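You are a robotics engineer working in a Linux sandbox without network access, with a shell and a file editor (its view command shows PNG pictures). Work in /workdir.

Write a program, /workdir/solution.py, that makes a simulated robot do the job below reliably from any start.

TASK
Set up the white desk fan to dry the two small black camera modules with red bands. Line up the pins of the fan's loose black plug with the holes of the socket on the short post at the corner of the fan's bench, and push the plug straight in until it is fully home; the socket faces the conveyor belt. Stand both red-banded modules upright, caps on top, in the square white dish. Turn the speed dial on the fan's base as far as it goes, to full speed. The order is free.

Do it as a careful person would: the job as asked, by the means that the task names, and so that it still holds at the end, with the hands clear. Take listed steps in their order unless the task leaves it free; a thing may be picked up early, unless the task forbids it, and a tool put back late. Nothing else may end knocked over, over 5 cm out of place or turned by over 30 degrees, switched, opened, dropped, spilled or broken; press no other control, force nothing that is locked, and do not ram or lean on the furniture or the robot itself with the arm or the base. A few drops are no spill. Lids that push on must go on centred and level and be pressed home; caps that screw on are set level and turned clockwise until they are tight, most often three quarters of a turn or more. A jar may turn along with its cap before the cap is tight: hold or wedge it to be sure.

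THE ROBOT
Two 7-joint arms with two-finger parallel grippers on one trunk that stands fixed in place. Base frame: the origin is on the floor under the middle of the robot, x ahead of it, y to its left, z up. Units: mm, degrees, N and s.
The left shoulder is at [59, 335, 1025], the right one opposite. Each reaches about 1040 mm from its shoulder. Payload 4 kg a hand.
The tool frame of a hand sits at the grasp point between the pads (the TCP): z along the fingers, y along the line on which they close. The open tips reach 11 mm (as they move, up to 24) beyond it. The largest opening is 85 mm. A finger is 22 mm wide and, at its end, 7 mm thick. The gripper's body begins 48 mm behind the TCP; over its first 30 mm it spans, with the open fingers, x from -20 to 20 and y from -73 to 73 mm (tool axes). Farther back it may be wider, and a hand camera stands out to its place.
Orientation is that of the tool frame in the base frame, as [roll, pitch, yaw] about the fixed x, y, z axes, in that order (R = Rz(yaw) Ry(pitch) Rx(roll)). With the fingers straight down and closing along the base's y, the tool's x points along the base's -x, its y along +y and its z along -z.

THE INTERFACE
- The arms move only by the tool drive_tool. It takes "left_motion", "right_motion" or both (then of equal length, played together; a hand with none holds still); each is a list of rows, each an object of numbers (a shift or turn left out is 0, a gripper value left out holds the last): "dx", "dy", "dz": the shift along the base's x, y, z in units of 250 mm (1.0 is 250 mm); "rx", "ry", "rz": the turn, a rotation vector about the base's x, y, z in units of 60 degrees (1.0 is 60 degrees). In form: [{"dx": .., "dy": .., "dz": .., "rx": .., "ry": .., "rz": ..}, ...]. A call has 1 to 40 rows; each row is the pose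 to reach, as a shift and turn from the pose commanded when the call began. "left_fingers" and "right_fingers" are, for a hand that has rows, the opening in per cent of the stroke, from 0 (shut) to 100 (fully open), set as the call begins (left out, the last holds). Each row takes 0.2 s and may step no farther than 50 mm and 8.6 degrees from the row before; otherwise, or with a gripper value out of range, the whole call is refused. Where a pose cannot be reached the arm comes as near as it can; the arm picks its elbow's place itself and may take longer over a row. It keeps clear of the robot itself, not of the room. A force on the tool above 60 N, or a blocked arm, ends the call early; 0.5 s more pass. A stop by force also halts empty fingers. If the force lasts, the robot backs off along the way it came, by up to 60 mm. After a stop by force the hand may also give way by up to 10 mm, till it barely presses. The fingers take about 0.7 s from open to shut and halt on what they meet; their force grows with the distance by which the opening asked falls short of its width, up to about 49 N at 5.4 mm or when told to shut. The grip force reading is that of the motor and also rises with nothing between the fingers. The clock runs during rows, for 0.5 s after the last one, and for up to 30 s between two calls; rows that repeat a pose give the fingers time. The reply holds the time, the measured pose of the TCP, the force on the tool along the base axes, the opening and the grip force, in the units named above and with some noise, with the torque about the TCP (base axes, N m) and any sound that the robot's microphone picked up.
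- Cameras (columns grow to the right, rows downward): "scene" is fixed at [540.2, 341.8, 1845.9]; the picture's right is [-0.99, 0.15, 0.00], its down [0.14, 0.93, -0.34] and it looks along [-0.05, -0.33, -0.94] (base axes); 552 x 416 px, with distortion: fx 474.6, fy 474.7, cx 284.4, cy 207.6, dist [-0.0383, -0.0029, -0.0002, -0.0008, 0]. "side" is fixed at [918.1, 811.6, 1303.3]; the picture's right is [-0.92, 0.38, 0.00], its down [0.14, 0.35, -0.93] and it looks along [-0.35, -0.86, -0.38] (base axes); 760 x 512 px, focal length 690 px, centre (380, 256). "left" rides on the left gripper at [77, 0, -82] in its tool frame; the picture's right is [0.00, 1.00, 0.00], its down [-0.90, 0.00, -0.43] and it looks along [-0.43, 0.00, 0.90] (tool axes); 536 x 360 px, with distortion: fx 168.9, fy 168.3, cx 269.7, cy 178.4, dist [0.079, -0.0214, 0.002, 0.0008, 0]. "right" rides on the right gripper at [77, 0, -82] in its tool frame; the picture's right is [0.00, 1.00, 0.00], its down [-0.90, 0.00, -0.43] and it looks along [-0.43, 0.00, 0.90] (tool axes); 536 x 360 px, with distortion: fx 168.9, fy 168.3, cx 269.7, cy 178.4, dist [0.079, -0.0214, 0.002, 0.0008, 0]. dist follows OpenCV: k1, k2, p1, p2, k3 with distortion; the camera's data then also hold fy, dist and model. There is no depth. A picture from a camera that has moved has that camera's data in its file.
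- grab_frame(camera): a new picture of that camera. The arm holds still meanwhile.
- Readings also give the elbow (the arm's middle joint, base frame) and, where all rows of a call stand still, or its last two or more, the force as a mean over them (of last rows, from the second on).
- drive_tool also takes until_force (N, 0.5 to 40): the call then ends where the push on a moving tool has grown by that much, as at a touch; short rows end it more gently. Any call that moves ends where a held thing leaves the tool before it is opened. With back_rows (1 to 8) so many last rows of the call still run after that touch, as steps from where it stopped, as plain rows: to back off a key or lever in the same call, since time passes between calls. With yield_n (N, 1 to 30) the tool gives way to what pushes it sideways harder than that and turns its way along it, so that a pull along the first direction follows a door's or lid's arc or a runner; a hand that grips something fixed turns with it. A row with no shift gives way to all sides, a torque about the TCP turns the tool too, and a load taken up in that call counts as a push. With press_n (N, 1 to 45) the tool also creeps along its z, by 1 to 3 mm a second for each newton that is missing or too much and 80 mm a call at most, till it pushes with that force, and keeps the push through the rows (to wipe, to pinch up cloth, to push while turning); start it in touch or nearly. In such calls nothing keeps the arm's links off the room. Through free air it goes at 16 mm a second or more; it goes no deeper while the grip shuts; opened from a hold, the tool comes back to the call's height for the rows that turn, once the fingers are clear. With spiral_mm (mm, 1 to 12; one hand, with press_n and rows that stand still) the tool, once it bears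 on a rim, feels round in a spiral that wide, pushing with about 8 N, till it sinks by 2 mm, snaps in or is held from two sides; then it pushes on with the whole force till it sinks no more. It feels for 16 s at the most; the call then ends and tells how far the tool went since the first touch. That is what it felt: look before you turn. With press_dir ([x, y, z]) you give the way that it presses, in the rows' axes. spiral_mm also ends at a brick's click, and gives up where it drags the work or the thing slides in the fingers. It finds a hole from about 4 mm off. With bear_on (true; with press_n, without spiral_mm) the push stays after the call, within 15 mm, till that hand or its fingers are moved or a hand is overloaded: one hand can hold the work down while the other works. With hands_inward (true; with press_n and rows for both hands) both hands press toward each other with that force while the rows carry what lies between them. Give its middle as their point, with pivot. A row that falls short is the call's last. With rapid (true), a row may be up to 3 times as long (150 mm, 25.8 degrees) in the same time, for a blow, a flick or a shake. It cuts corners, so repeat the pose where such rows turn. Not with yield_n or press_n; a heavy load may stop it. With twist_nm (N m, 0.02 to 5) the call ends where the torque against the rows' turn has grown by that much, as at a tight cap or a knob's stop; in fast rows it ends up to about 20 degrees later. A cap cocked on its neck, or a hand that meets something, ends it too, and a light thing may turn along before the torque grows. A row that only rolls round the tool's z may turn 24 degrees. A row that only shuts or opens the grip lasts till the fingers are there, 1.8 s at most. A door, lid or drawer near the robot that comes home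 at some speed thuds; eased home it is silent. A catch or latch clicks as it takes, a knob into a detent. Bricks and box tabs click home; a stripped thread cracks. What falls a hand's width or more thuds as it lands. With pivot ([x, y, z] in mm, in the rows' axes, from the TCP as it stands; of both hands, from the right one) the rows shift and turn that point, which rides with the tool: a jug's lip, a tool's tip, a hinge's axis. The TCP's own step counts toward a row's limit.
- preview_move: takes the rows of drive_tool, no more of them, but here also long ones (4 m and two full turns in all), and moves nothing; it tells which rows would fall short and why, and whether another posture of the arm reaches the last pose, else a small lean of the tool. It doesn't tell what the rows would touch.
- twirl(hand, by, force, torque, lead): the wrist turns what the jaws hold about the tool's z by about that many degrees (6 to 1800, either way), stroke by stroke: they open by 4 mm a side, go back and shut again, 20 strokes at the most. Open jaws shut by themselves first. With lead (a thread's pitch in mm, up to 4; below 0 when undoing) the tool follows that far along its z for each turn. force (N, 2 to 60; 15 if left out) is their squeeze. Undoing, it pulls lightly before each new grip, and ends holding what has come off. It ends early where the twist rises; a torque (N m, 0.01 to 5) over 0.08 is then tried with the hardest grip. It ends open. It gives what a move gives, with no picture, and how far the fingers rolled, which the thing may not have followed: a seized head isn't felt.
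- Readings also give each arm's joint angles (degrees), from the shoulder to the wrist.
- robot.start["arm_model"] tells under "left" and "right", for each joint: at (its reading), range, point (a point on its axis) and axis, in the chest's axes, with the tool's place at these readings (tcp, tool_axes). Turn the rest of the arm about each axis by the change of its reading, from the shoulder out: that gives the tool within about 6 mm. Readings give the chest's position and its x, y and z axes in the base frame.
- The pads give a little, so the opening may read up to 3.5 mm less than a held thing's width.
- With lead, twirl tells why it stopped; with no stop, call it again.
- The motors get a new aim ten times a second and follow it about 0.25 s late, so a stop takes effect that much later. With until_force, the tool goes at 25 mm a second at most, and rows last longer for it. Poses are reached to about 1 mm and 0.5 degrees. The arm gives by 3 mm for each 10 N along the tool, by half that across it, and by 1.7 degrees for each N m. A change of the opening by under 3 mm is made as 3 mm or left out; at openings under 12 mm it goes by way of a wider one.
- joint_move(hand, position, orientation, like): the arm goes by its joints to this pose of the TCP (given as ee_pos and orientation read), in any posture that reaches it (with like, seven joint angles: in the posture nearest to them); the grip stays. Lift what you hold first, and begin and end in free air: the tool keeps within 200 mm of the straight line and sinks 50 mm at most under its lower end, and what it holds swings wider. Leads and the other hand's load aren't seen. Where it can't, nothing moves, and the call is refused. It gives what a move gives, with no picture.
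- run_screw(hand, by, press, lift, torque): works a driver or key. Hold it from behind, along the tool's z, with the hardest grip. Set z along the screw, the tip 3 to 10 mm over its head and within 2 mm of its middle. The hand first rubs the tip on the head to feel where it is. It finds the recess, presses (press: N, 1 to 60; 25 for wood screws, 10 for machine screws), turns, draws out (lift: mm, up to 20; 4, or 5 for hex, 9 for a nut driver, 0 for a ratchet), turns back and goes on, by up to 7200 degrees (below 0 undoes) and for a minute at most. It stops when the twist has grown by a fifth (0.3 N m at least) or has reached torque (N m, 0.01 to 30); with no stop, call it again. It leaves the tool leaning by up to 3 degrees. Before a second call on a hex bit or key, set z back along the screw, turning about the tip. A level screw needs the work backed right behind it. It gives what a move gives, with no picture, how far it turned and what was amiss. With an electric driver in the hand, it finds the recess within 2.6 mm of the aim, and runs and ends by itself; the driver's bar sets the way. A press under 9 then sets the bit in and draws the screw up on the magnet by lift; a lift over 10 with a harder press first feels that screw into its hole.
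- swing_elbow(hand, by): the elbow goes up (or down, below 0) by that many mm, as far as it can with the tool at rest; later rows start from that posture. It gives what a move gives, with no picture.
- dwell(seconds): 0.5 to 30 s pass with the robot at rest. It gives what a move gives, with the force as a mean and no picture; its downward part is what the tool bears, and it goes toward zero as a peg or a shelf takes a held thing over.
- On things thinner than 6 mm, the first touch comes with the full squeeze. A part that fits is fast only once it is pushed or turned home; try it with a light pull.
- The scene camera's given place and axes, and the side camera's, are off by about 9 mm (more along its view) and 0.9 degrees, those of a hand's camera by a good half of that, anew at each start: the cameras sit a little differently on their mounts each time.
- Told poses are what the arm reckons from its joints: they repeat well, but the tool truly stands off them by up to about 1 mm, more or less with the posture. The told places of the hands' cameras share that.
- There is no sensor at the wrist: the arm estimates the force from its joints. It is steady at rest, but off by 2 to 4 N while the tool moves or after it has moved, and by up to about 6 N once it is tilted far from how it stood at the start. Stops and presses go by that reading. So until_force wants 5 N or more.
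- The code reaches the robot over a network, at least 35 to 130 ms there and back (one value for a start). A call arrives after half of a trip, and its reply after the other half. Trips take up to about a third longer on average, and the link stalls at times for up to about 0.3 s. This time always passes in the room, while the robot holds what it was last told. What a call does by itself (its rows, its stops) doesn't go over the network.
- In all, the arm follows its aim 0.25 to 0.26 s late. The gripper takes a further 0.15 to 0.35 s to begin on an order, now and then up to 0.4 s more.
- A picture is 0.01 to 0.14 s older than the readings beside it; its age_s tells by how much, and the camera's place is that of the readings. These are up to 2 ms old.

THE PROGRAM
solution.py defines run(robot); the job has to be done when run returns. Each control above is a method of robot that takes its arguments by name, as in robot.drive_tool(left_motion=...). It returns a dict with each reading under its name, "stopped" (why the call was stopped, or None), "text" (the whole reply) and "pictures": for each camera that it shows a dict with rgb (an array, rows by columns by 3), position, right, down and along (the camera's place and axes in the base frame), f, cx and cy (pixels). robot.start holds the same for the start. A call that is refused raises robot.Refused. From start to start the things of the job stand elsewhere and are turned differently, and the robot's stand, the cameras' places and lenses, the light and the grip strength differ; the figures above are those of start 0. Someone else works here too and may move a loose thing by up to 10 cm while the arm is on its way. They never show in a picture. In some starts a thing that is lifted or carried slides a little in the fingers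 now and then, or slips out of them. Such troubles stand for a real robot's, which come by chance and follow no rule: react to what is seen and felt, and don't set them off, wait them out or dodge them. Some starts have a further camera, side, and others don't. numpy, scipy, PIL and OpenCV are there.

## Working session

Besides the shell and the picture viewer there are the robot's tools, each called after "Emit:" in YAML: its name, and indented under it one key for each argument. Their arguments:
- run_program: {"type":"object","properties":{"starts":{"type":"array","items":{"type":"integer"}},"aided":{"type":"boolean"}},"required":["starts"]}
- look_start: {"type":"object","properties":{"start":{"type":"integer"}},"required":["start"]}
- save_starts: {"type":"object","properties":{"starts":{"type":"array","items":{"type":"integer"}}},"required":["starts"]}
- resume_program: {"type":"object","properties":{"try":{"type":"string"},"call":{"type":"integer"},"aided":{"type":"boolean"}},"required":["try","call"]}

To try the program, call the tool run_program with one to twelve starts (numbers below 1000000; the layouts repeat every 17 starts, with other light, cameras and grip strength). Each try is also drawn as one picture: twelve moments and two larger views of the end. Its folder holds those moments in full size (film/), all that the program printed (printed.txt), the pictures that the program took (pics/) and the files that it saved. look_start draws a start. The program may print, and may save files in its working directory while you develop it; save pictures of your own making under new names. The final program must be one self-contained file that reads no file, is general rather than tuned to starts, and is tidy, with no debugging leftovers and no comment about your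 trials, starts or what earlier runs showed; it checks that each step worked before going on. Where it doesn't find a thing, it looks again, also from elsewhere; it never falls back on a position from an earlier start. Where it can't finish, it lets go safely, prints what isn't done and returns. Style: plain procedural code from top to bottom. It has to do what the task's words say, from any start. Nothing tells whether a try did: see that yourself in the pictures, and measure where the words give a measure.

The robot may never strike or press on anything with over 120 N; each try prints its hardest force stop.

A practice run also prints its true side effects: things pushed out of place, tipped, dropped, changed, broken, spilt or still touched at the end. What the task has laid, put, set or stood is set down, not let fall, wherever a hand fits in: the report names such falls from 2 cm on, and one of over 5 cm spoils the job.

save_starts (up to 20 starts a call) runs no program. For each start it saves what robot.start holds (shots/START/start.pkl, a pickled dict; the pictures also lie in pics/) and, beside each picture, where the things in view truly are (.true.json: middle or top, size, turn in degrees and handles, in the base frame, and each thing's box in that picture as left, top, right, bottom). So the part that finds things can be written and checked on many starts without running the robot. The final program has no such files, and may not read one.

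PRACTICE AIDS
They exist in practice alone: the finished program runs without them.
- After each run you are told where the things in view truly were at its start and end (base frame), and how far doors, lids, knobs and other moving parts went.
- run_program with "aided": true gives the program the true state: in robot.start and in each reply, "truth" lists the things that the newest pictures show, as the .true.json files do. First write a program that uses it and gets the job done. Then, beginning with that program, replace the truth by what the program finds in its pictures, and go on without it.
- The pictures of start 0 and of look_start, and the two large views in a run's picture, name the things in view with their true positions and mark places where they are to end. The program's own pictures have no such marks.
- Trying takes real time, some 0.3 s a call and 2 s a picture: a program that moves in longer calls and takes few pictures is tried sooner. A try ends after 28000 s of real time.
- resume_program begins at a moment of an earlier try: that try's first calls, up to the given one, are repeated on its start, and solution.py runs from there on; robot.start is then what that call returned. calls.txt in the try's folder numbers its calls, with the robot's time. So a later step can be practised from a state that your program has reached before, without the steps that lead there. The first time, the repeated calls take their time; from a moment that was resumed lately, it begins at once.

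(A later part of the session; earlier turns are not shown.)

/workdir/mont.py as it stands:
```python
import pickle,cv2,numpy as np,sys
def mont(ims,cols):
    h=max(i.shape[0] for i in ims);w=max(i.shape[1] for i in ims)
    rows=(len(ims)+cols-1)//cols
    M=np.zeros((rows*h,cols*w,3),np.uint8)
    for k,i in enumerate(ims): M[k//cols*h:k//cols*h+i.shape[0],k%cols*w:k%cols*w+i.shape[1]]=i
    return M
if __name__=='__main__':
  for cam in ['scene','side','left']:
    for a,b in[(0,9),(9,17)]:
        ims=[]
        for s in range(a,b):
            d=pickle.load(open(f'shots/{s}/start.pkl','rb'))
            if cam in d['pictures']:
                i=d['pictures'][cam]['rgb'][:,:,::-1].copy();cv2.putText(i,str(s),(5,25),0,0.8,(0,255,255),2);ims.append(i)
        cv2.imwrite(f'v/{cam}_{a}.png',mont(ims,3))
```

Emit:
run_program:
  starts: [38,18,20,22,25,26,28,31]

```text
start 38: the program ran to its end; ended at 2197 s after 936 calls; force stops 0; side effects: none; picture: runs/023_start38/film.png
truly, at the start (base frame, mm): desk fan plug middle [724.0, 90.0, 778.0], turned -159.0 degrees; socket middle [352.0, -1.0, 845.0], turned 135.0 degrees; red-banded reject module middle [636.0, 141.0, 770.0], turned 135.0 degrees; weighing dish top [882.0, -59.0, 763.0], turned -152.0 degrees; red-banded reject module middle [544.0, 191.0, 770.0], turned 135.0 degrees; desk fan speed dial middle [669.0, -133.0, 807.0], turned to 0.0 degrees (shut 0.0, open 120.0); desk fan vanes middle [643.0, -143.0, 1025.0], turned to -0.0 degrees (shut 0.0, open 180.0); desk fan middle [604.0, -157.0, 959.0], turned 110.0 degrees
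truly, at the end (base frame, mm): desk fan plug middle [362.0, 8.0, 845.0], turned 135.0 degrees; socket middle [352.0, -1.0, 845.0], turned 135.0 degrees; red-banded reject module middle [882.0, -46.0, 774.0], turned 155.0 degrees; weighing dish top [882.0, -59.0, 763.0], turned -152.0 degrees; red-banded reject module middle [535.0, 222.0, 770.0], turned 79.0 degrees; desk fan speed dial middle [640.0, -89.0, 807.0], turned to 120.0 degrees (shut 0.0, open 120.0); desk fan vanes middle [613.0, -98.0, 1025.0], turned to 1242541.6 degrees (shut 0.0, open 180.0)
truly, parts that move: desk fan speed dial turns from 0 (shut) to 120 (open) degrees: 0 at the start, 0 to 120 on the way, 120 at the end; desk fan vanes turns from 0 (shut) to 180 (open) degrees: -0 at the start, -0 to 1.24254e+06 on the way, 1.24254e+06 at the end; belt speed dial turns from 0 (shut) to 180 (open) degrees: 0 at the start, 0 to 0 on the way, 0 at the end; belt main switch turns from 0 (shut) to 90 (open) degrees: 0 at the start, 0 to 0 on the way, 0 at the end; belt stop button slides from 0 (shut) to 4 (open) mm: -0 at the start, -0 to -0 on the way, -0 at the end; emergency stop knob slides from 0 (shut) to 7 (open) mm: 0 at the start, 0 to 0 on the way, 0 at the end; belt start button slides from 0 (shut) to 4 (open) mm: -0 at the start, -0 to -0 on the way, -0 at the end
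stand_modules: the dish has moved
stand_modules: the dish has moved
stand_modules: the dish has moved
stand_modules: the dish has moved
stand_modules: the dish has moved
stand_modules: the dish has moved
stand_modules: the dish has moved
plug_in: the plug has moved
plug_in: the hand was stopped while carrying the plug
plug_in: the hand was stopped while carrying the plug
plug_in: the plug cannot be brought to the socket
stand_modules: the dish has moved
stand_modules: the dish has moved
stand_modules: the dish has moved
Not done: the two modules standing in the dish

start 18: the program ran to its end; ended at 1165 s after 529 calls; force stops 0; side effects: none; picture: runs/023_start18/film.png
truly, at the start (base frame, mm): desk fan plug middle [471.0, 127.0, 781.0], turned 100.0 degrees; socket middle [352.0, -1.0, 845.0], turned 135.0 degrees; red-banded reject module middle [636.0, 141.0, 770.0], turned 135.0 degrees; weighing dish top [863.0, 15.0, 763.0], turned 87.0 degrees; red-banded reject module middle [544.0, 191.0, 770.0], turned 135.0 degrees; desk fan speed dial middle [669.0, -133.0, 807.0], turned to 0.0 degrees (shut 0.0, open 120.0); desk fan vanes middle [643.0, -143.0, 1025.0], turned to -0.0 degrees (shut 0.0, open 180.0); desk fan middle [604.0, -157.0, 959.0], turned 110.0 degrees; desk fan cord middle [549.0, 47.0, 768.0]; round cap middle [544.0, 191.0, 777.0], turned 135.0 degrees
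truly, at the end (base frame, mm): desk fan plug middle [362.0, 9.0, 845.0], turned 136.0 degrees; socket middle [352.0, -1.0, 845.0], turned 135.0 degrees; red-banded reject module middle [850.0, 15.0, 774.0], turned 174.0 degrees; weighing dish top [863.0, 15.0, 763.0], turned 87.0 degrees; red-banded reject module middle [549.0, 192.0, 770.0], turned 134.0 degrees; desk fan speed dial middle [669.0, -133.0, 807.0], turned to 120.0 degrees (shut 0.0, open 120.0); desk fan vanes middle [643.0, -143.0, 1025.0], turned to 1293667.5 degrees (shut 0.0, open 180.0); desk fan cord middle [462.0, 0.0, 770.0]; round cap middle [549.0, 192.0, 777.0], turned 134.0 degrees
truly, parts that move: desk fan speed dial turns from 0 (shut) to 120 (open) degrees: 0 at the start, 0 to 120 on the way, 120 at the end; desk fan vanes turns from 0 (shut) to 180 (open) degrees: -0 at the start, -0 to 1.29367e+06 on the way, 1.29367e+06 at the end; belt speed dial turns from 0 (shut) to 180 (open) degrees: 0 at the start, 0 to 0 on the way, 0 at the end; belt main switch turns from 0 (shut) to 90 (open) degrees: 0 at the start, 0 to 0 on the way, 0 at the end; emergency stop knob slides from 0 (shut) to 7 (open) mm: 0 at the start, 0 to 0 on the way, 0 at the end; tester hood turns from 0 (shut) to 105 (open) degrees: -0 at the start, -0 to -0 on the way, -0 at the end
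stand_modules: the dish has moved
stand_modules: the dish has moved
stand_modules: the dish has moved
stand_modules: the dish has moved
stand_modules: the dish has moved
stand_modules: the dish has moved
stand_modules: the dish has moved
stand_modules: the dish has moved
stand_modules: the dish has moved
stand_modules: the dish has moved
Not done: the two modules standing in the dish

start 20: the program ran to its end; ended at 445 s after 211 calls; force stops 0; side effects: none; picture: runs/023_start20/film.png
truly, at the start (base frame, mm): desk fan plug middle [494.0, 99.0, 779.0], turned -100.0 degrees; socket middle [352.0, -1.0, 845.0], turned 135.0 degrees; red-banded reject module middle [636.0, 141.0, 770.0], turned 135.0 degrees; weighing dish top [830.0, 6.0, 763.0], turned 118.0 degrees; red-banded reject module middle [544.0, 191.0, 770.0], turned 135.0 degrees; desk fan speed dial middle [669.0, -133.0, 807.0], turned to 0.0 degrees (shut 0.0, open 120.0); desk fan vanes middle [643.0, -143.0, 1025.0], turned to -0.0 degrees (shut 0.0, open 180.0); round cap middle [544.0, 191.0, 777.0], turned 135.0 degrees; desk fan middle [604.0, -157.0, 959.0], turned 110.0 degrees; desk fan cord middle [482.0, 28.0, 773.0]; round cap middle [636.0, 141.0, 777.0], turned 135.0 degrees
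truly, at the end (base frame, mm): desk fan plug middle [362.0, 8.0, 845.0], turned 135.0 degrees; socket middle [352.0, -1.0, 845.0], turned 135.0 degrees; red-banded reject module middle [819.0, 12.0, 774.0], turned 155.0 degrees; weighing dish top [830.0, 6.0, 763.0], turned 118.0 degrees; red-banded reject module middle [851.0, -1.0, 774.0], turned 135.0 degrees; desk fan speed dial middle [669.0, -133.0, 807.0], turned to 120.0 degrees (shut 0.0, open 120.0); desk fan cord middle [465.0, 2.0, 779.0]
truly, parts that move: desk fan speed dial turns from 0 (shut) to 120 (open) degrees: 0 at the start, 0 to 120 on the way, 120 at the end; desk fan vanes turns from 0 (shut) to 180 (open) degrees: -0 at the start, -0 to 308947 on the way, 308947 at the end; belt speed dial turns from 0 (shut) to 180 (open) degrees: 0 at the start, 0 to 0 on the way, 0 at the end; belt main switch turns from 0 (shut) to 90 (open) degrees: 0 at the start, 0 to 0 on the way, 0 at the end; emergency stop knob slides from 0 (shut) to 7 (open) mm: 0 at the start, 0 to 0 on the way, 0 at the end; tester hood turns from 0 (shut) to 105 (open) degrees: -0 at the start, -0 to -0 on the way, -0 at the end
All done.

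start 22: the program ran to its end; ended at 426 s after 207 calls; force stops 0; side effects: none; picture: runs/023_start22/film.png
truly, at the start (base frame, mm): desk fan plug middle [561.0, 105.0, 781.0], turned 113.0 degrees; socket middle [423.0, -1.0, 845.0], turned 135.0 degrees; red-banded reject module middle [707.0, 141.0, 770.0], turned 135.0 degrees; weighing dish top [856.0, 97.0, 763.0], turned -97.0 degrees; red-banded reject module middle [615.0, 191.0, 770.0], turned 135.0 degrees; desk fan speed dial middle [740.0, -133.0, 807.0], turned to 0.0 degrees (shut 0.0, open 120.0); round cap middle [615.0, 191.0, 777.0], turned 135.0 degrees; desk fan vanes middle [713.0, -143.0, 1025.0], turned to -0.0 degrees (shut 0.0, open 180.0); desk fan cord middle [632.0, 43.0, 767.0]; round cap middle [707.0, 141.0, 777.0], turned 135.0 degrees; desk fan middle [674.0, -157.0, 959.0], turned 110.0 degrees
truly, at the end (base frame, mm): desk fan plug middle [433.0, 8.0, 845.0], turned 135.0 degrees; socket middle [423.0, -1.0, 845.0], turned 135.0 degrees; red-banded reject module middle [836.0, 100.0, 774.0], turned 155.0 degrees; weighing dish top [856.0, 97.0, 763.0], turned -97.0 degrees; red-banded reject module middle [877.0, 90.0, 774.0], turned 155.0 degrees; desk fan speed dial middle [740.0, -133.0, 807.0], turned to 120.0 degrees (shut 0.0, open 120.0); desk fan cord middle [532.0, 0.0, 770.0]; desk fan vanes middle [713.0, -143.0, 1025.0], turned to 342469.1 degrees (shut 0.0, open 180.0)
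truly, parts that move: desk fan speed dial turns from 0 (shut) to 120 (open) degrees: 0 at the start, 0 to 120 on the way, 120 at the end; desk fan vanes turns from 0 (shut) to 180 (open) degrees: -0 at the start, -0 to 342469 on the way, 342469 at the end
All done.

start 25: the program ran to its end; ended at 412 s after 204 calls; force stops 0; side effects: none; picture: runs/023_start25/film.png
truly, at the start (base frame, mm): desk fan plug middle [507.0, 152.0, 781.0], turned 69.0 degrees; socket middle [352.0, -1.0, 845.0], turned 135.0 degrees; red-banded reject module middle [636.0, 141.0, 770.0], turned 135.0 degrees; weighing dish top [826.0, 55.0, 763.0], turned 63.0 degrees; red-banded reject module middle [544.0, 191.0, 770.0], turned 135.0 degrees; desk fan speed dial middle [669.0, -133.0, 807.0], turned to 0.0 degrees (shut 0.0, open 120.0); desk fan vanes middle [643.0, -143.0, 1025.0], turned to -0.0 degrees (shut 0.0, open 180.0); desk fan middle [604.0, -157.0, 959.0], turned 110.0 degrees; round cap middle [544.0, 191.0, 777.0], turned 135.0 degrees; desk fan cord middle [551.0, 45.0, 769.0]
truly, at the end (base frame, mm): desk fan plug middle [362.0, 8.0, 845.0], turned 135.0 degrees; socket middle [352.0, -1.0, 845.0], turned 135.0 degrees; red-banded reject module middle [806.0, 65.0, 774.0], turned 157.0 degrees; weighing dish top [826.0, 55.0, 763.0], turned 63.0 degrees; red-banded reject module middle [845.0, 48.0, 774.0], turned 69.0 degrees; desk fan speed dial middle [669.0, -133.0, 807.0], turned to 120.0 degrees (shut 0.0, open 120.0)
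truly, parts that move: desk fan speed dial turns from 0 (shut) to 120 (open) degrees: 0 at the start, 0 to 120 on the way, 120 at the end; desk fan vanes turns from 0 (shut) to 180 (open) degrees: -0 at the start, -0 to 295561 on the way, 295561 at the end; belt speed dial turns from 0 (shut) to 180 (open) degrees: 0 at the start, 0 to 0 on the way, 0 at the end; belt main switch turns from 0 (shut) to 90 (open) degrees: 0 at the start, 0 to 0 on the way, 0 at the end
All done.

start 26: the program ran to its end; ended at 598 s after 284 calls; force stops 0; side effects: none; picture: runs/023_start26/film.png
truly, at the start (base frame, mm): desk fan plug middle [537.0, 172.0, 780.0], turned -107.0 degrees; socket middle [352.0, 69.0, 845.0], turned 135.0 degrees; red-banded reject module middle [636.0, 212.0, 770.0], turned 135.0 degrees; weighing dish top [809.0, 74.0, 763.0], turned 54.0 degrees; red-banded reject module middle [544.0, 262.0, 770.0], turned 135.0 degrees; desk fan speed dial middle [669.0, -63.0, 807.0], turned to 0.0 degrees (shut 0.0, open 120.0); desk fan vanes middle [643.0, -72.0, 1025.0], turned to -0.0 degrees (shut 0.0, open 180.0); desk fan middle [604.0, -87.0, 959.0], turned 110.0 degrees; round cap middle [544.0, 262.0, 777.0], turned 135.0 degrees; desk fan cord middle [497.0, 105.0, 774.0]; round cap middle [636.0, 212.0, 777.0], turned 135.0 degrees
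truly, at the end (base frame, mm): desk fan plug middle [362.0, 79.0, 845.0], turned 135.0 degrees; socket middle [352.0, 69.0, 845.0], turned 135.0 degrees; red-banded reject module middle [793.0, 86.0, 774.0], turned 135.0 degrees; weighing dish top [809.0, 74.0, 763.0], turned 55.0 degrees; red-banded reject module middle [829.0, 65.0, 774.0], turned 152.0 degrees; desk fan speed dial middle [669.0, -62.0, 807.0], turned to 120.0 degrees (shut 0.0, open 120.0); desk fan cord middle [464.0, 66.0, 790.0]; desk fan vanes middle [643.0, -72.0, 1025.0], turned to 315164.1 degrees (shut 0.0, open 180.0)
truly, parts that move: desk fan speed dial turns from 0 (shut) to 120 (open) degrees: 0 at the start, 0 to 120 on the way, 120 at the end; desk fan vanes turns from 0 (shut) to 180 (open) degrees: -0 at the start, -0 to 315164 on the way, 315164 at the end; belt speed dial turns from 0 (shut) to 180 (open) degrees: 0 at the start, 0 to 0 on the way, 0 at the end; belt main switch turns from 0 (shut) to 90 (open) degrees: 0 at the start, 0 to 0 on the way, 0 at the end; emergency stop knob slides from 0 (shut) to 7 (open) mm: 0 at the start, 0 to 0 on the way, 0 at the end; belt stop button slides from 0 (shut) to 4 (open) mm: -0 at the start, -0 to -0 on the way, -0 at the end; belt start button slides from 0 (shut) to 4 (open) mm: -0 at the start, -0 to -0 on the way, -0 at the end
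stand_modules: the module slipped out of the fingers
stand_modules: the module slipped out of the fingers
All done.

start 28: the program ran to its end; ended at 561 s after 257 calls; force stops 0; side effects: none; picture: runs/023_start28/film.png
truly, at the start (base frame, mm): desk fan plug middle [563.0, 122.0, 781.0], turned 2.0 degrees; socket middle [352.0, -1.0, 845.0], turned 135.0 degrees; red-banded reject module middle [636.0, 141.0, 770.0], turned 135.0 degrees; weighing dish top [784.0, 114.0, 763.0], turned -14.0 degrees; red-banded reject module middle [544.0, 191.0, 770.0], turned 135.0 degrees; desk fan speed dial middle [669.0, -133.0, 807.0], turned to 0.0 degrees (shut 0.0, open 120.0); desk fan vanes middle [643.0, -143.0, 1025.0], turned to -0.0 degrees (shut 0.0, open 180.0); round cap middle [544.0, 191.0, 777.0], turned 135.0 degrees; desk fan cord middle [537.0, 23.0, 787.0]; desk fan middle [604.0, -157.0, 959.0], turned 110.0 degrees; round cap middle [636.0, 141.0, 777.0], turned 135.0 degrees
truly, at the end (base frame, mm): desk fan plug middle [362.0, 8.0, 845.0], turned 135.0 degrees; socket middle [352.0, -1.0, 845.0], turned 135.0 degrees; red-banded reject module middle [764.0, 115.0, 774.0], turned 159.0 degrees; weighing dish top [784.0, 114.0, 763.0], turned -14.0 degrees; red-banded reject module middle [804.0, 108.0, 774.0], turned 154.0 degrees; desk fan speed dial middle [669.0, -133.0, 807.0], turned to 120.0 degrees (shut 0.0, open 120.0); desk fan cord middle [456.0, -13.0, 782.0]; desk fan vanes middle [642.0, -143.0, 1025.0], turned to 355119.6 degrees (shut 0.0, open 180.0)
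truly, parts that move: desk fan speed dial turns from 0 (shut) to 120 (open) degrees: 0 at the start, 0 to 120 on the way, 120 at the end; desk fan vanes turns from 0 (shut) to 180 (open) degrees: -0 at the start, -0 to 355120 on the way, 355120 at the end; belt speed dial turns from 0 (shut) to 180 (open) degrees: 0 at the start, 0 to 0 on the way, 0 at the end; emergency stop knob slides from 0 (shut) to 7 (open) mm: 0 at the start, 0 to 0 on the way, 0 at the end; belt main switch turns from 0 (shut) to 90 (open) degrees: 0 at the start, 0 to 0 on the way, 0 at the end
stand_modules: the module slipped out of the fingers
All done.

start 31: the program ran to its end; ended at 626 s after 284 calls; force stops 0; side effects: none; picture: runs/023_start31/film.png
truly, at the start (base frame, mm): desk fan plug middle [576.0, 137.0, 781.0], turned 42.0 degrees; socket middle [387.0, 34.0, 845.0], turned 135.0 degrees; red-banded reject module middle [672.0, 177.0, 770.0], turned 135.0 degrees; weighing dish top [856.0, 78.0, 763.0], turned -37.0 degrees; red-banded reject module middle [580.0, 226.0, 770.0], turned 135.0 degrees; desk fan speed dial middle [705.0, -98.0, 807.0], turned to 0.0 degrees (shut 0.0, open 120.0); desk fan vanes middle [678.0, -108.0, 1025.0], turned to -0.0 degrees (shut 0.0, open 180.0); desk fan middle [639.0, -122.0, 959.0], turned 110.0 degrees; desk fan cord middle [581.0, 59.0, 791.0]; round cap middle [580.0, 226.0, 777.0], turned 135.0 degrees
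truly, at the end (base frame, mm): desk fan plug middle [397.0, 44.0, 845.0], turned 135.0 degrees; socket middle [387.0, 34.0, 845.0], turned 135.0 degrees; red-banded reject module middle [840.0, 89.0, 774.0], turned 135.0 degrees; weighing dish top [856.0, 78.0, 763.0], turned -37.0 degrees; red-banded reject module middle [874.0, 69.0, 774.0], turned -132.0 degrees; desk fan speed dial middle [704.0, -97.0, 807.0], turned to 120.0 degrees (shut 0.0, open 120.0); desk fan cord middle [491.0, 25.0, 786.0]
truly, parts that move: desk fan speed dial turns from 0 (shut) to 120 (open) degrees: 0 at the start, 0 to 120 on the way, 120 at the end; desk fan vanes turns from 0 (shut) to 180 (open) degrees: -0 at the start, -0 to 313143 on the way, 313143 at the end; belt speed dial turns from 0 (shut) to 180 (open) degrees: 0 at the start, 0 to 0 on the way, 0 at the end; belt main switch turns from 0 (shut) to 90 (open) degrees: 0 at the start, 0 to 0 on the way, 0 at the end; tester hood turns from 0 (shut) to 105 (open) degrees: -0 at the start, -0 to -0 on the way, -0 at the end; belt stop button slides from 0 (shut) to 4 (open) mm: -0 at the start, -0 to -0 on the way, -0 at the end; emergency stop knob slides from 0 (shut) to 7 (open) mm: 0 at the start, 0 to 0 on the way, 0 at the end
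stand_modules: the module slipped out of the fingers
All done.
```

```bash
cd /workdir && grep -v "fit_module\|module_places\|calibrate" runs/023_start38/dbg.txt | cut -c1-200 | head -150
```

```text
4 t=8 fit_fan None [0.29]
4 t=8 fit_fan [ 607.6 -154.5] [0.04]
27 t=46 fit_fan [ 609.8 -156. ] [0.04]
27 t=46 fit_knob [ 670.2 -134.1   12.9] [0.05]
27 t=46 locate_dial 7.05449564418074 
35 t=60 fit_dish [881.7 -58.9  28. ] [0.01]
39 t=68 fit_dish [882.5 -59.1  28.1] [0.]
55 t=111 plan_move_to_dish True 
60 t=126 still_there True [0.04]
62 t=132 pick_up False 
65 t=138 fit_dish [882.1 -59.5  28.1] [0.]
67 t=140 drive_tool STOP stopped in row 8 (left hand): the force on the tool changed by as much as was asked;   [875.9 -42.7 804. ] [ 0.  -0.8  0.8] 24.8
67 t=142 lower_to 1.1849636153212941 
75 t=158 fit_dish [882.4 -59.2  28. ] [0.]
75 t=158 plan_move_to_dish True 
78 t=165 still_there True [0.06]
80 t=171 pick_up False 
83 t=179 fit_dish None [1.]
83 t=179 PRINT stand_modules: the dish has moved
87 t=190 drive_tool STOP stopped in row 8 (left hand): the force on the tool changed by as much as was asked;   [539.3 198.  793.6] [-0.3 -1.8  0.5] 24.8
87 t=192 lower_to 0.49764393841655874 
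98 t=212 fit_dish [881.  -60.   28.3] [0.02]
102 t=221 fit_dish [882.2 -59.6  28. ] [0.]
110 t=244 plan_move_to_dish True 
118 t=270 still_there True [0.07]
120 t=276 pick_up False 
123 t=283 fit_dish None [1.]
123 t=283 PRINT stand_modules: the dish has moved
127 t=293 drive_tool STOP stopped in row 8 (left hand): the force on the tool changed by as much as was asked;   [538.3 198.8 793.1] [-1.7 -0.4  0.6] 24.8
127 t=295 lower_to -0.00235606158344126 
139 t=316 fit_dish [881.2 -60.   27.9] [0.01]
143 t=324 fit_dish [882.2 -59.6  28.1] [0.]
151 t=347 plan_move_to_dish True 
159 t=372 still_there True [0.08]
161 t=379 pick_up False 
164 t=386 fit_dish None [1.]
164 t=386 PRINT stand_modules: the dish has moved
167 t=394 drive_tool STOP stopped in row 3 (left hand): the held thing left the tool; the commanded pose is now  [538.7 198.7 828.6] [-0.6 -0.1  0.4] 20.9
168 t=395 drive_tool STOP stopped in row 11 (left hand): the force on the tool changed by as much as was asked;  [538.8 198.3 803.5] [-0.8 -0.4  1.1] 21.6
169 t=398 drive_tool STOP stopped in row 3 (left hand): the force on the tool changed by as much as was asked;   [538.9 198.3 803.2] [-0.9 -0.1  1.8] 21.6
169 t=399 lower_to 10.097643938416581 
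181 t=419 fit_dish [880.9 -59.8  28. ] [0.02]
185 t=428 fit_dish [882.4 -59.6  28.1] [0.]
192 t=448 plan_move_to_dish True 
196 t=462 still_there True [0.07]
198 t=468 pick_up False 
201 t=475 fit_dish None [1.]
201 t=475 PRINT stand_modules: the dish has moved
205 t=485 drive_tool STOP stopped in row 8 (left hand): the force on the tool changed by as much as was asked;   [535.  201.8 793.8] [-0.1  0.   0.9] 24.4
205 t=487 lower_to 0.6976439384164905 
217 t=508 fit_dish [881.2 -59.7  27.9] [0.01]
221 t=517 fit_dish [882.4 -59.5  28.1] [0.]
228 t=537 plan_move_to_dish True 
233 t=551 still_there True [0.06]
235 t=557 pick_up False 
238 t=565 fit_dish None [1.]
238 t=565 PRINT stand_modules: the dish has moved
240 t=566 drive_tool   ['heard: pop'] [535.8 201.7 851.5] [-0.1 -0.9 -0.7] 24.4
242 t=576 drive_tool STOP stopped in row 7 (left hand): the force on the tool changed by as much as was asked;   [536.  200.5 794.4] [-1.2  0.2  1. ] 24.4
242 t=578 lower_to 1.2976439384165133 
243 t=578 drive_tool   ['heard: snap'] [536.  200.5 794.4] [-1.   0.   0.2] 42.4
254 t=598 fit_dish [881.2 -59.8  28.1] [0.02]
258 t=607 fit_dish [882.3 -59.6  28.1] [0.]
266 t=630 plan_move_to_dish True 
274 t=655 still_there True [0.07]
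276 t=661 pick_up False 
279 t=668 fit_dish None [1.]
279 t=668 PRINT stand_modules: the dish has moved
282 t=676 drive_tool STOP stopped in row 4 (left hand): the held thing left the tool; the commanded pose is now  [535.6 200.5 823.5] [ 0.3  0.3 -0.3] 22.0
283 t=678 drive_tool STOP stopped in row 8 (left hand): the force on the tool changed by as much as was asked;   [535.8 200.1 806.4] [ 0.2 -0.5 -0.4] 22.0
284 t=680 drive_tool STOP stopped in row 4 (left hand): the force on the tool changed by as much as was asked;   [536.3 201.4 805.5] [-0.2  0.7  0.7] 22.0
284 t=681 lower_to 12.397643938416536 
296 t=701 fit_dish [881.4 -60.3  27.7] [0.02]
300 t=710 fit_dish [882.3 -59.4  28.1] [0.]
308 t=732 plan_relay True 
311 t=741 still_there True [0.09]
313 t=747 pick_up False 
319 t=758 drive_tool STOP stopped in row 7 (left hand): the force on the tool changed by as much as was asked;   [531.6 225.1 789.5] [-0.2 -0.9 -0.7] 25.2
319 t=760 lower_to 0.7510991620218874 
322 t=766 relay [533.  225.  773.3] 
330 t=783 plan_relay True 
333 t=795 still_there True [0.17]
335 t=802 pick_up False 
341 t=815 drive_tool STOP stopped in row 8 (left hand): the force on the tool changed by as much as was asked;   [523.1 238.2 784.9] [2.  0.2 0.4] 25.2
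341 t=817 lower_to -1.234654114561863 
344 t=823 relay [533.  225.  771.3] 
350 t=833 plan_move_to_dish True 
354 t=846 still_there True [0.09]
356 t=852 pick_up False 
359 t=859 fit_dish None [1.]
359 t=859 PRINT stand_modules: the dish has moved
360 t=859 drive_tool   ['heard: pop'] [903.9 -66.1 850.6] [ 0.   0.2 -1.1] 24.8
363 t=869 drive_tool STOP stopped in row 7 (left hand): the force on the tool changed by as much as was asked;   [528.  232.  794.5] [ 0.4  0.5 -0.2] 24.8
363 t=872 lower_to 1.397643938416536 
364 t=872 drive_tool   ['heard: snap'] [527.5 232.1 794.5] [ 0.5  0.1 -0.7] 42.0
375 t=892 fit_dish [881.1 -60.2  27.9] [0.02]
375 t=892 plug_places [[722.  96.], [533. 225.]] 
380 t=902 fit_plug <[722.2  95.3 786.4] yaw -159 z [-0.2, 0.5, 0.84]> (([0.03]), [(-0.13772507295664127)], (0.035186637))
389 t=920 fit_plug <[722.3  95.2 786.1] yaw -159 z [-0.19, 0.52, 0.84]> (([0.05]), [(-0.11977394015002574)], (0.018418174))
389 t=920 yaw_to_socket 294.3626421781329 
389 t=920 plan_plugging False 
389 t=920 yaw_to_socket 294.3626421781329 
389 t=920 plan_relay True 
394 t=934 still_there True [0.04]
396 t=940 pick_up False 
402 t=951 drive_tool STOP stopped in row 8 (left hand): the force on the tool changed by as much as was asked;   [506.2 108.5 800.3] [-1.  -0.9 -1.1] 36.0
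402 t=953 lower_to 0.07351833609357072 
405 t=959 relay [506.  111.  786.2] 
414 t=979 fit_plug <[522.1 138.6 780. ] yaw -33 z [-0.37, -0.52, -0.77]> (([0.05]), [(0.23213915898088544)], (0.0084621925))
421 t=997 fit_plug <[522.1 138.9 781.8] yaw -35 z [-0.44, -0.57, -0.7]> (([0.05]), [(1.5271547050061827)], (0.0043407218))
421 t=997 yaw_to_socket -8.743783379533255 
421 t=997 plan_plugging False 
421 t=997 yaw_to_socket -8.743783379533255 
421 t=997 plan_relay True 
426 t=1024 still_there False [1.]
426 t=1024 PRINT plug_in: the plug has moved
437 t=1047 fit_dish [881.8 -58.9  27.7] [0.01]
437 t=1047 plug_places [[521. 138.], [533. 225.]] 
444 t=1061 fit_plug <[522.5 139.1 780.6] yaw -36 z [-0.44, -0.55, -0.71]> (([0.04]), [(0.3914370603737325)], (0.011884321))
452 t=1078 fit_plug <[522.4 139.7 781.9] yaw -37 z [-0.48, -0.59, -0.64]> (([0.04]), [(1.2253575377442303)], (0.006352064))
452 t=1078 yaw_to_socket -6.820135745223439 
452 t=1078 plan_plugging False 
452 t=1078 yaw_to_socket -6.820135745223439 
452 t=1078 plan_relay True 
456 t=1102 still_there True [0.08]
458 t=1108 pick_up False 
462 t=1114 drive_tool STOP stopped in row 9 (left hand): the arm was blocked; the commanded pose is now the meas  [481.  142.7 850.9] [ 0.6 -2.3 -5. ] 36.0
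462 t=1117 PRINT plug_in: the hand was stopped while carrying the plug
467 t=1125 drive_tool STOP stopped in row 7 (left hand): the force on the tool changed by as much as was asked;   [514.4 129.8 796.2] [-0.3  0.  -0.7] 36.0
467 t=1128 lower_to 2.23921469273364 
479 t=1151 fit_dish [881.3 -60.   27.7] [0.02]
479 t=1151 plug_places [[524. 153.], [533. 225.]] 
486 t=1165 fit_plug <[524.2 156.7 781.6] yaw -106 z [-0.71, 0.17, -0.69]> (([0.05]), [(1.175487980122739)], (0.010094633))
492 t=1179 fit_plug <[523.5 156.8 782.9] yaw -105 z [0.67, -0.18, 0.72]> (([0.05]), [(0.20126599407569756)], (0.0043737097))
492 t=1179 yaw_to_socket 239.8972845612463 
492 t=1179 plan_plugging False 
492 t=1179 yaw_to_socket 239.8972845612463 
492 t=1179 plan_relay True 
498 t=1197 still_there True [0.06]
500 t=1203 pick_up False 
505 t=1213 drive_tool STOP stopped in row 6 (left hand): the force on the tool changed by as much as was asked;   [461.  123.7 809.1] [ 0.  0. -2.] 36.8
506 t=1214 drive_tool STOP stopped in row 3 (left hand): the force on the tool changed by as much as was asked;   [461.  123.5 809.1] [-0.8 -0.3 -1.7] 36.8
506 t=1216 lower_to 5.9204348548198595 
509 t=1222 relay [461.  132.  789.4] 
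518 t=1242 fit_plug <[449.7 139.6 781.3] yaw -44 z [-0.53, -0.52, -0.66]> (([0.04]), [(0.8232799899097927)], (0.008718068))
529 t=1268 fit_plug <[449.8 139.5 781.5] yaw -44 z [-0.51, -0.55, -0.67]> (([0.05]), [(1.0190639907856394)], (0.005090342))
529 t=1268 yaw_to_socket -1.9131381006491779 
529 t=1268 plan_plugging False 
529 t=1268 yaw_to_socket -1.9131381006491779 
529 t=1268 plan_relay True 
```

```bash
cd /workdir && grep -v "fit_module\|module_places\|calibrate" runs/023_start18/dbg.txt | cut -c1-200 | head -50; cat pv.py
```

```text
4 t=7 fit_fan [ 613.4 -141.2] [0.09]
27 t=45 fit_fan [ 611.5 -158.9] [0.06]
27 t=45 fit_knob [ 671.1 -134.4   13.3] [0.06]
27 t=45 locate_dial 9.070212925190425 
36 t=61 fit_dish [866.6  11.6  -2.6] [0.01]
40 t=68 fit_dish [864.9  13.8  86.6] [0.01]
56 t=110 plan_move_to_dish True 
59 t=126 still_there True [0.06]
61 t=132 pick_up False 
64 t=137 fit_dish [864.   14.1  87.3] [0.]
66 t=140 drive_tool STOP stopped in row 8 (left hand): the force on the tool changed by as much as was asked;   [846.6  15.5 798.8] [0. 1. 0.] 25.5
66 t=142 lower_to 0.78353520028611 
74 t=158 fit_dish [865.3  15.2  86.7] [0.01]
74 t=158 plan_move_to_dish True 
77 t=167 still_there True [0.07]
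79 t=173 pick_up False 
82 t=180 fit_dish None [1.]
82 t=180 PRINT stand_modules: the dish has moved
86 t=188 drive_tool STOP stopped in row 8 (left hand): the force on the tool changed by as much as was asked;   [543.5 195.2 795.2] [-1.6 -0.2  1.5] 25.5
86 t=191 lower_to 0.5036781793359069 
98 t=210 fit_dish [867.   11.5  -2.8] [0.01]
102 t=218 fit_dish [865.1  13.6  -3.4] [0.01]
110 t=238 plan_move_to_dish True 
114 t=249 still_there True [0.06]
116 t=255 pick_up False 
119 t=262 fit_dish None [1.]
119 t=262 PRINT stand_modules: the dish has moved
123 t=271 drive_tool STOP stopped in row 8 (left hand): the force on the tool changed by as much as was asked;   [543.  194.5 793.2] [-1.7 -1.1  0.6] 25.2
123 t=273 lower_to 0.5036781793359069 
135 t=294 fit_dish [866.8  11.8  87.1] [0.01]
139 t=302 fit_dish [864.9  13.7  -3.3] [0.01]
147 t=322 plan_move_to_dish True 
152 t=335 still_there True [0.07]
154 t=341 pick_up False 
157 t=347 fit_dish None [1.]
157 t=347 PRINT stand_modules: the dish has moved
161 t=356 drive_tool STOP stopped in row 7 (left hand): the force on the tool changed by as much as was asked;   [543.8 195.  795.3] [-1.6 -0.9  0.7] 26.1
161 t=358 lower_to 0.6036781793358159 
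173 t=378 fit_dish [866.7  11.7  87. ] [0.01]
177 t=386 fit_dish [864.9  13.7  -3.4] [0.01]
185 t=406 plan_move_to_dish True 
191 t=422 still_there True [0.13]
193 t=428 pick_up False 
196 t=436 fit_dish None [1.]
196 t=436 PRINT stand_modules: the dish has moved
200 t=445 drive_tool STOP stopped in row 8 (left hand): the force on the tool changed by as much as was asked;   [542.7 194.9 795.3] [-2.1  0.3  1.7] 24.9
200 t=447 lower_to 0.6036781793358159 
212 t=467 fit_dish [868.6  13.7  -3.1] [0.01]
216 t=475 fit_dish [865.3  15.2  -3.2] [0.01]
224 t=496 plan_move_to_dish True 
import sys,glob,cv2,numpy as np
from mont import mont
def pics(run):
    g=[int(l.split()[0]) for l in open(f'runs/{run}/calls.txt') if 'grab_frame' in l]
    return dict(zip(g,[f for f in sorted(glob.glob(f'runs/{run}/pics/*_left.png'),key=lambda f:int(f.split('/')[-1].split('_')[0]))][1:]))
if __name__=='__main__':
    run,a,b=sys.argv[1],int(sys.argv[2]),int(sys.argv[3]);w=int(sys.argv[4]) if len(sys.argv)>4 else 0
    ims=[]
    for c,f in pics(run).items():
        if a<=c<=b:
            i=cv2.imread(f)
            if w: i=cv2.resize(i[max(0,178-w//2):178+w//2,268-w//2:268+w//2],(330,330),interpolation=cv2.INTER_CUBIC)
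            else: i=cv2.resize(i,None,fx=.8,fy=.8,interpolation=cv2.INTER_AREA)
            i=(255*(i/255.)**.7).astype(np.uint8);cv2.putText(i,str(c),(3,16),0,.6,(0,255,255),2);ims.append(i)
    cv2.imwrite('v/c.png',mont(ims,4 if w else 3))
```

```bash
cd /workdir && grep -v "fit_module\|module_places\|calibrate" runs/023_start38/dbg.txt | cut -c1-220 | sed -n 151,215p; python pv.py 023_start38 376 530 130
```

```text
535 t=1294 still_there True [0.05]
537 t=1300 pick_up False 
541 t=1306 drive_tool STOP stopped in row 9 (left hand): the arm was blocked; the commanded pose is now the meas  [544.2 118.3 851.8] [ 0.5 -0.6 -2. ] 36.0
541 t=1309 PRINT plug_in: the hand was stopped while carrying the plug
546 t=1318 drive_tool STOP stopped in row 7 (left hand): the force on the tool changed by as much as was asked;   [442.1 131.7 797.2] [-1.5  0.  -1.1] 36.0
546 t=1320 lower_to 1.8388634738175824 
561 t=1349 fit_dish [881.4 -59.9  28.2] [0.02]
561 t=1349 plug_places [[437. 126.], [533. 225.]] 
569 t=1368 fit_plug <[439.6 132.2 782.1] yaw -106 z [-0.71, 0.23, -0.66]> (([0.06]), [(1.6038211313793909)], (0.015604702))
575 t=1382 fit_plug <[438.9 132.5 782.8] yaw -105 z [0.66, -0.17, 0.73]> (([0.05]), [(-0.22892335175401968)], (0.006599198))
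575 t=1382 yaw_to_socket 239.3420997254921 
575 t=1382 plan_plugging False 
575 t=1382 yaw_to_socket 239.3420997254921 
575 t=1382 plan_relay True 
581 t=1402 still_there True [0.06]
583 t=1408 pick_up False 
588 t=1415 drive_tool STOP stopped in row 8 (left hand): the force on the tool changed by as much as was asked;   [502.  103.8 804.6] [-0.9 -0.2 -1.4] 36.4
588 t=1417 lower_to 1.4375445718142146 
591 t=1423 relay [506.  111.  789.4] 
599 t=1440 fit_plug <[479.  141.5 784. ] yaw -66 z [0.69, -0.01, 0.72]> (([0.02]), [(-0.8136790129670999)], (0.0))
606 t=1453 fit_plug <[478.9 141.4 784.6] yaw -67 z [0.67, -0.02, 0.74]> (([0.04]), [(-0.7370046111316242)], (2.3175253e-05))
606 t=1453 yaw_to_socket 212.16180525619572 
606 t=1453 plan_plugging False 
606 t=1453 yaw_to_socket 212.16180525619572 
606 t=1453 plan_relay True 
609 t=1460 still_there True [0.09]
611 t=1466 pick_up False 
615 t=1472 drive_tool STOP stopped in row 2 (left hand): the force on the tool changed by as much as was asked;   [508.3 111.6 839.5] [-0.2  0.1 -2.7] 36.0
616 t=1473 drive_tool STOP stopped in row 15 (left hand): the force on the tool changed by as much as was asked;  [506.2 107.  804.2] [-1.1 -2.  -1.9] 36.0
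616 t=1477 lower_to 0.6048764346219286 
619 t=1483 relay [506.  111.  789.4] 
626 t=1499 fit_plug <[512.6 157.1 780.9] yaw -39 z [0.43, -0.59, -0.68]> (([0.09]), [(-0.8439392570487598)], (0.012049278))
633 t=1513 fit_plug <[514.  158.5 784.3] yaw -52 z [0.63, 0.22, 0.74]> (([0.05]), [(-0.5278840044296658)], (0.0034149066))
633 t=1513 yaw_to_socket 195.12870485056595 
633 t=1513 plan_plugging False 
633 t=1513 yaw_to_socket 195.12870485056595 
633 t=1513 plan_relay True 
636 t=1519 still_there True [0.07]
638 t=1525 pick_up False 
642 t=1531 drive_tool STOP stopped in row 3 (left hand): the force on the tool changed by as much as was asked;   [506.6 109.  834. ] [-0.9  0.5 -1.7] 36.4
643 t=1532 drive_tool STOP stopped in row 13 (left hand): the force on the tool changed by as much as was asked;  [506.9 106.9 804.2] [-0.5 -1.8 -0.4] 36.4
643 t=1536 lower_to 0.5332000815209312 
646 t=1542 relay [506.  111.  789.4] 
653 t=1558 fit_plug <[512.2 157.  781.1] yaw -37 z [0.38, -0.66, -0.64]> (([0.07]), [(-2.194527251093291)], (0.007590758))
662 t=1578 fit_plug <[513.5 158.8 784.5] yaw -46 z [0.61, 0.31, 0.73]> (([0.06]), [(0.10722186860277816)], (0.0023494156))
662 t=1578 yaw_to_socket 188.86441356609126 
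662 t=1578 plan_plugging False 
662 t=1578 yaw_to_socket 188.86441356609126 
662 t=1578 plan_relay True 
668 t=1594 still_there True [0.07]
670 t=1600 pick_up False 
673 t=1605 drive_tool STOP stopped in row 3 (left hand): the force on the tool changed by as much as was asked;   [506.4 108.1 834.5] [-1.2  1.9 -2.5] 36.0
674 t=1606 drive_tool STOP stopped in row 4 (left hand): the force on the tool changed by as much as was asked;   [506.9 106.9 828.9] [-0.5 -1.1 -3.9] 36.0
675 t=1607 drive_tool STOP stopped in row 11 (left hand): the force on the tool changed by as much as was asked;  [506.  106.6 804.1] [-0.7 -0.4 -1. ] 36.0
675 t=1610 lower_to 0.32158013195680724 
678 t=1617 relay [506.  111.  789.4] 
685 t=1633 fit_plug <[511.2 154.5 782.4] yaw -32 z [0.46, -0.62, -0.64]> (([0.07]), [(-0.8506879870245712)], (0.0005616272))
694 t=1653 fit_plug <[512.4 156.3 785.2] yaw -40 z [0.59, 0.3, 0.75]> (([0.06]), [(-0.26859930177624847)], (0.0006266233))
694 t=1653 PRINT plug_in: the plug cannot be brought to the socket
704 t=1670 fit_dish [881.2 -59.8  27.8] [0.02]
704 t=1670 plug_places [[512. 156.], [533. 225.], [ 668. -342.]] 
712 t=1687 fit_plug <[512.2 155.7 784.8] yaw -40 z [0.63, 0.25, 0.74]> (([0.04]), [(-0.6367197534306115)], (0.001037957))
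722 t=1714 fit_plug <[512.1 155.8 785.1] yaw -41 z [0.59, 0.3, 0.75]> (([0.05]), [(-0.1914512502389698)], (0.00036721944))
722 t=1714 yaw_to_socket 184.98308228253862 
722 t=1714 plan_plugging False 
```

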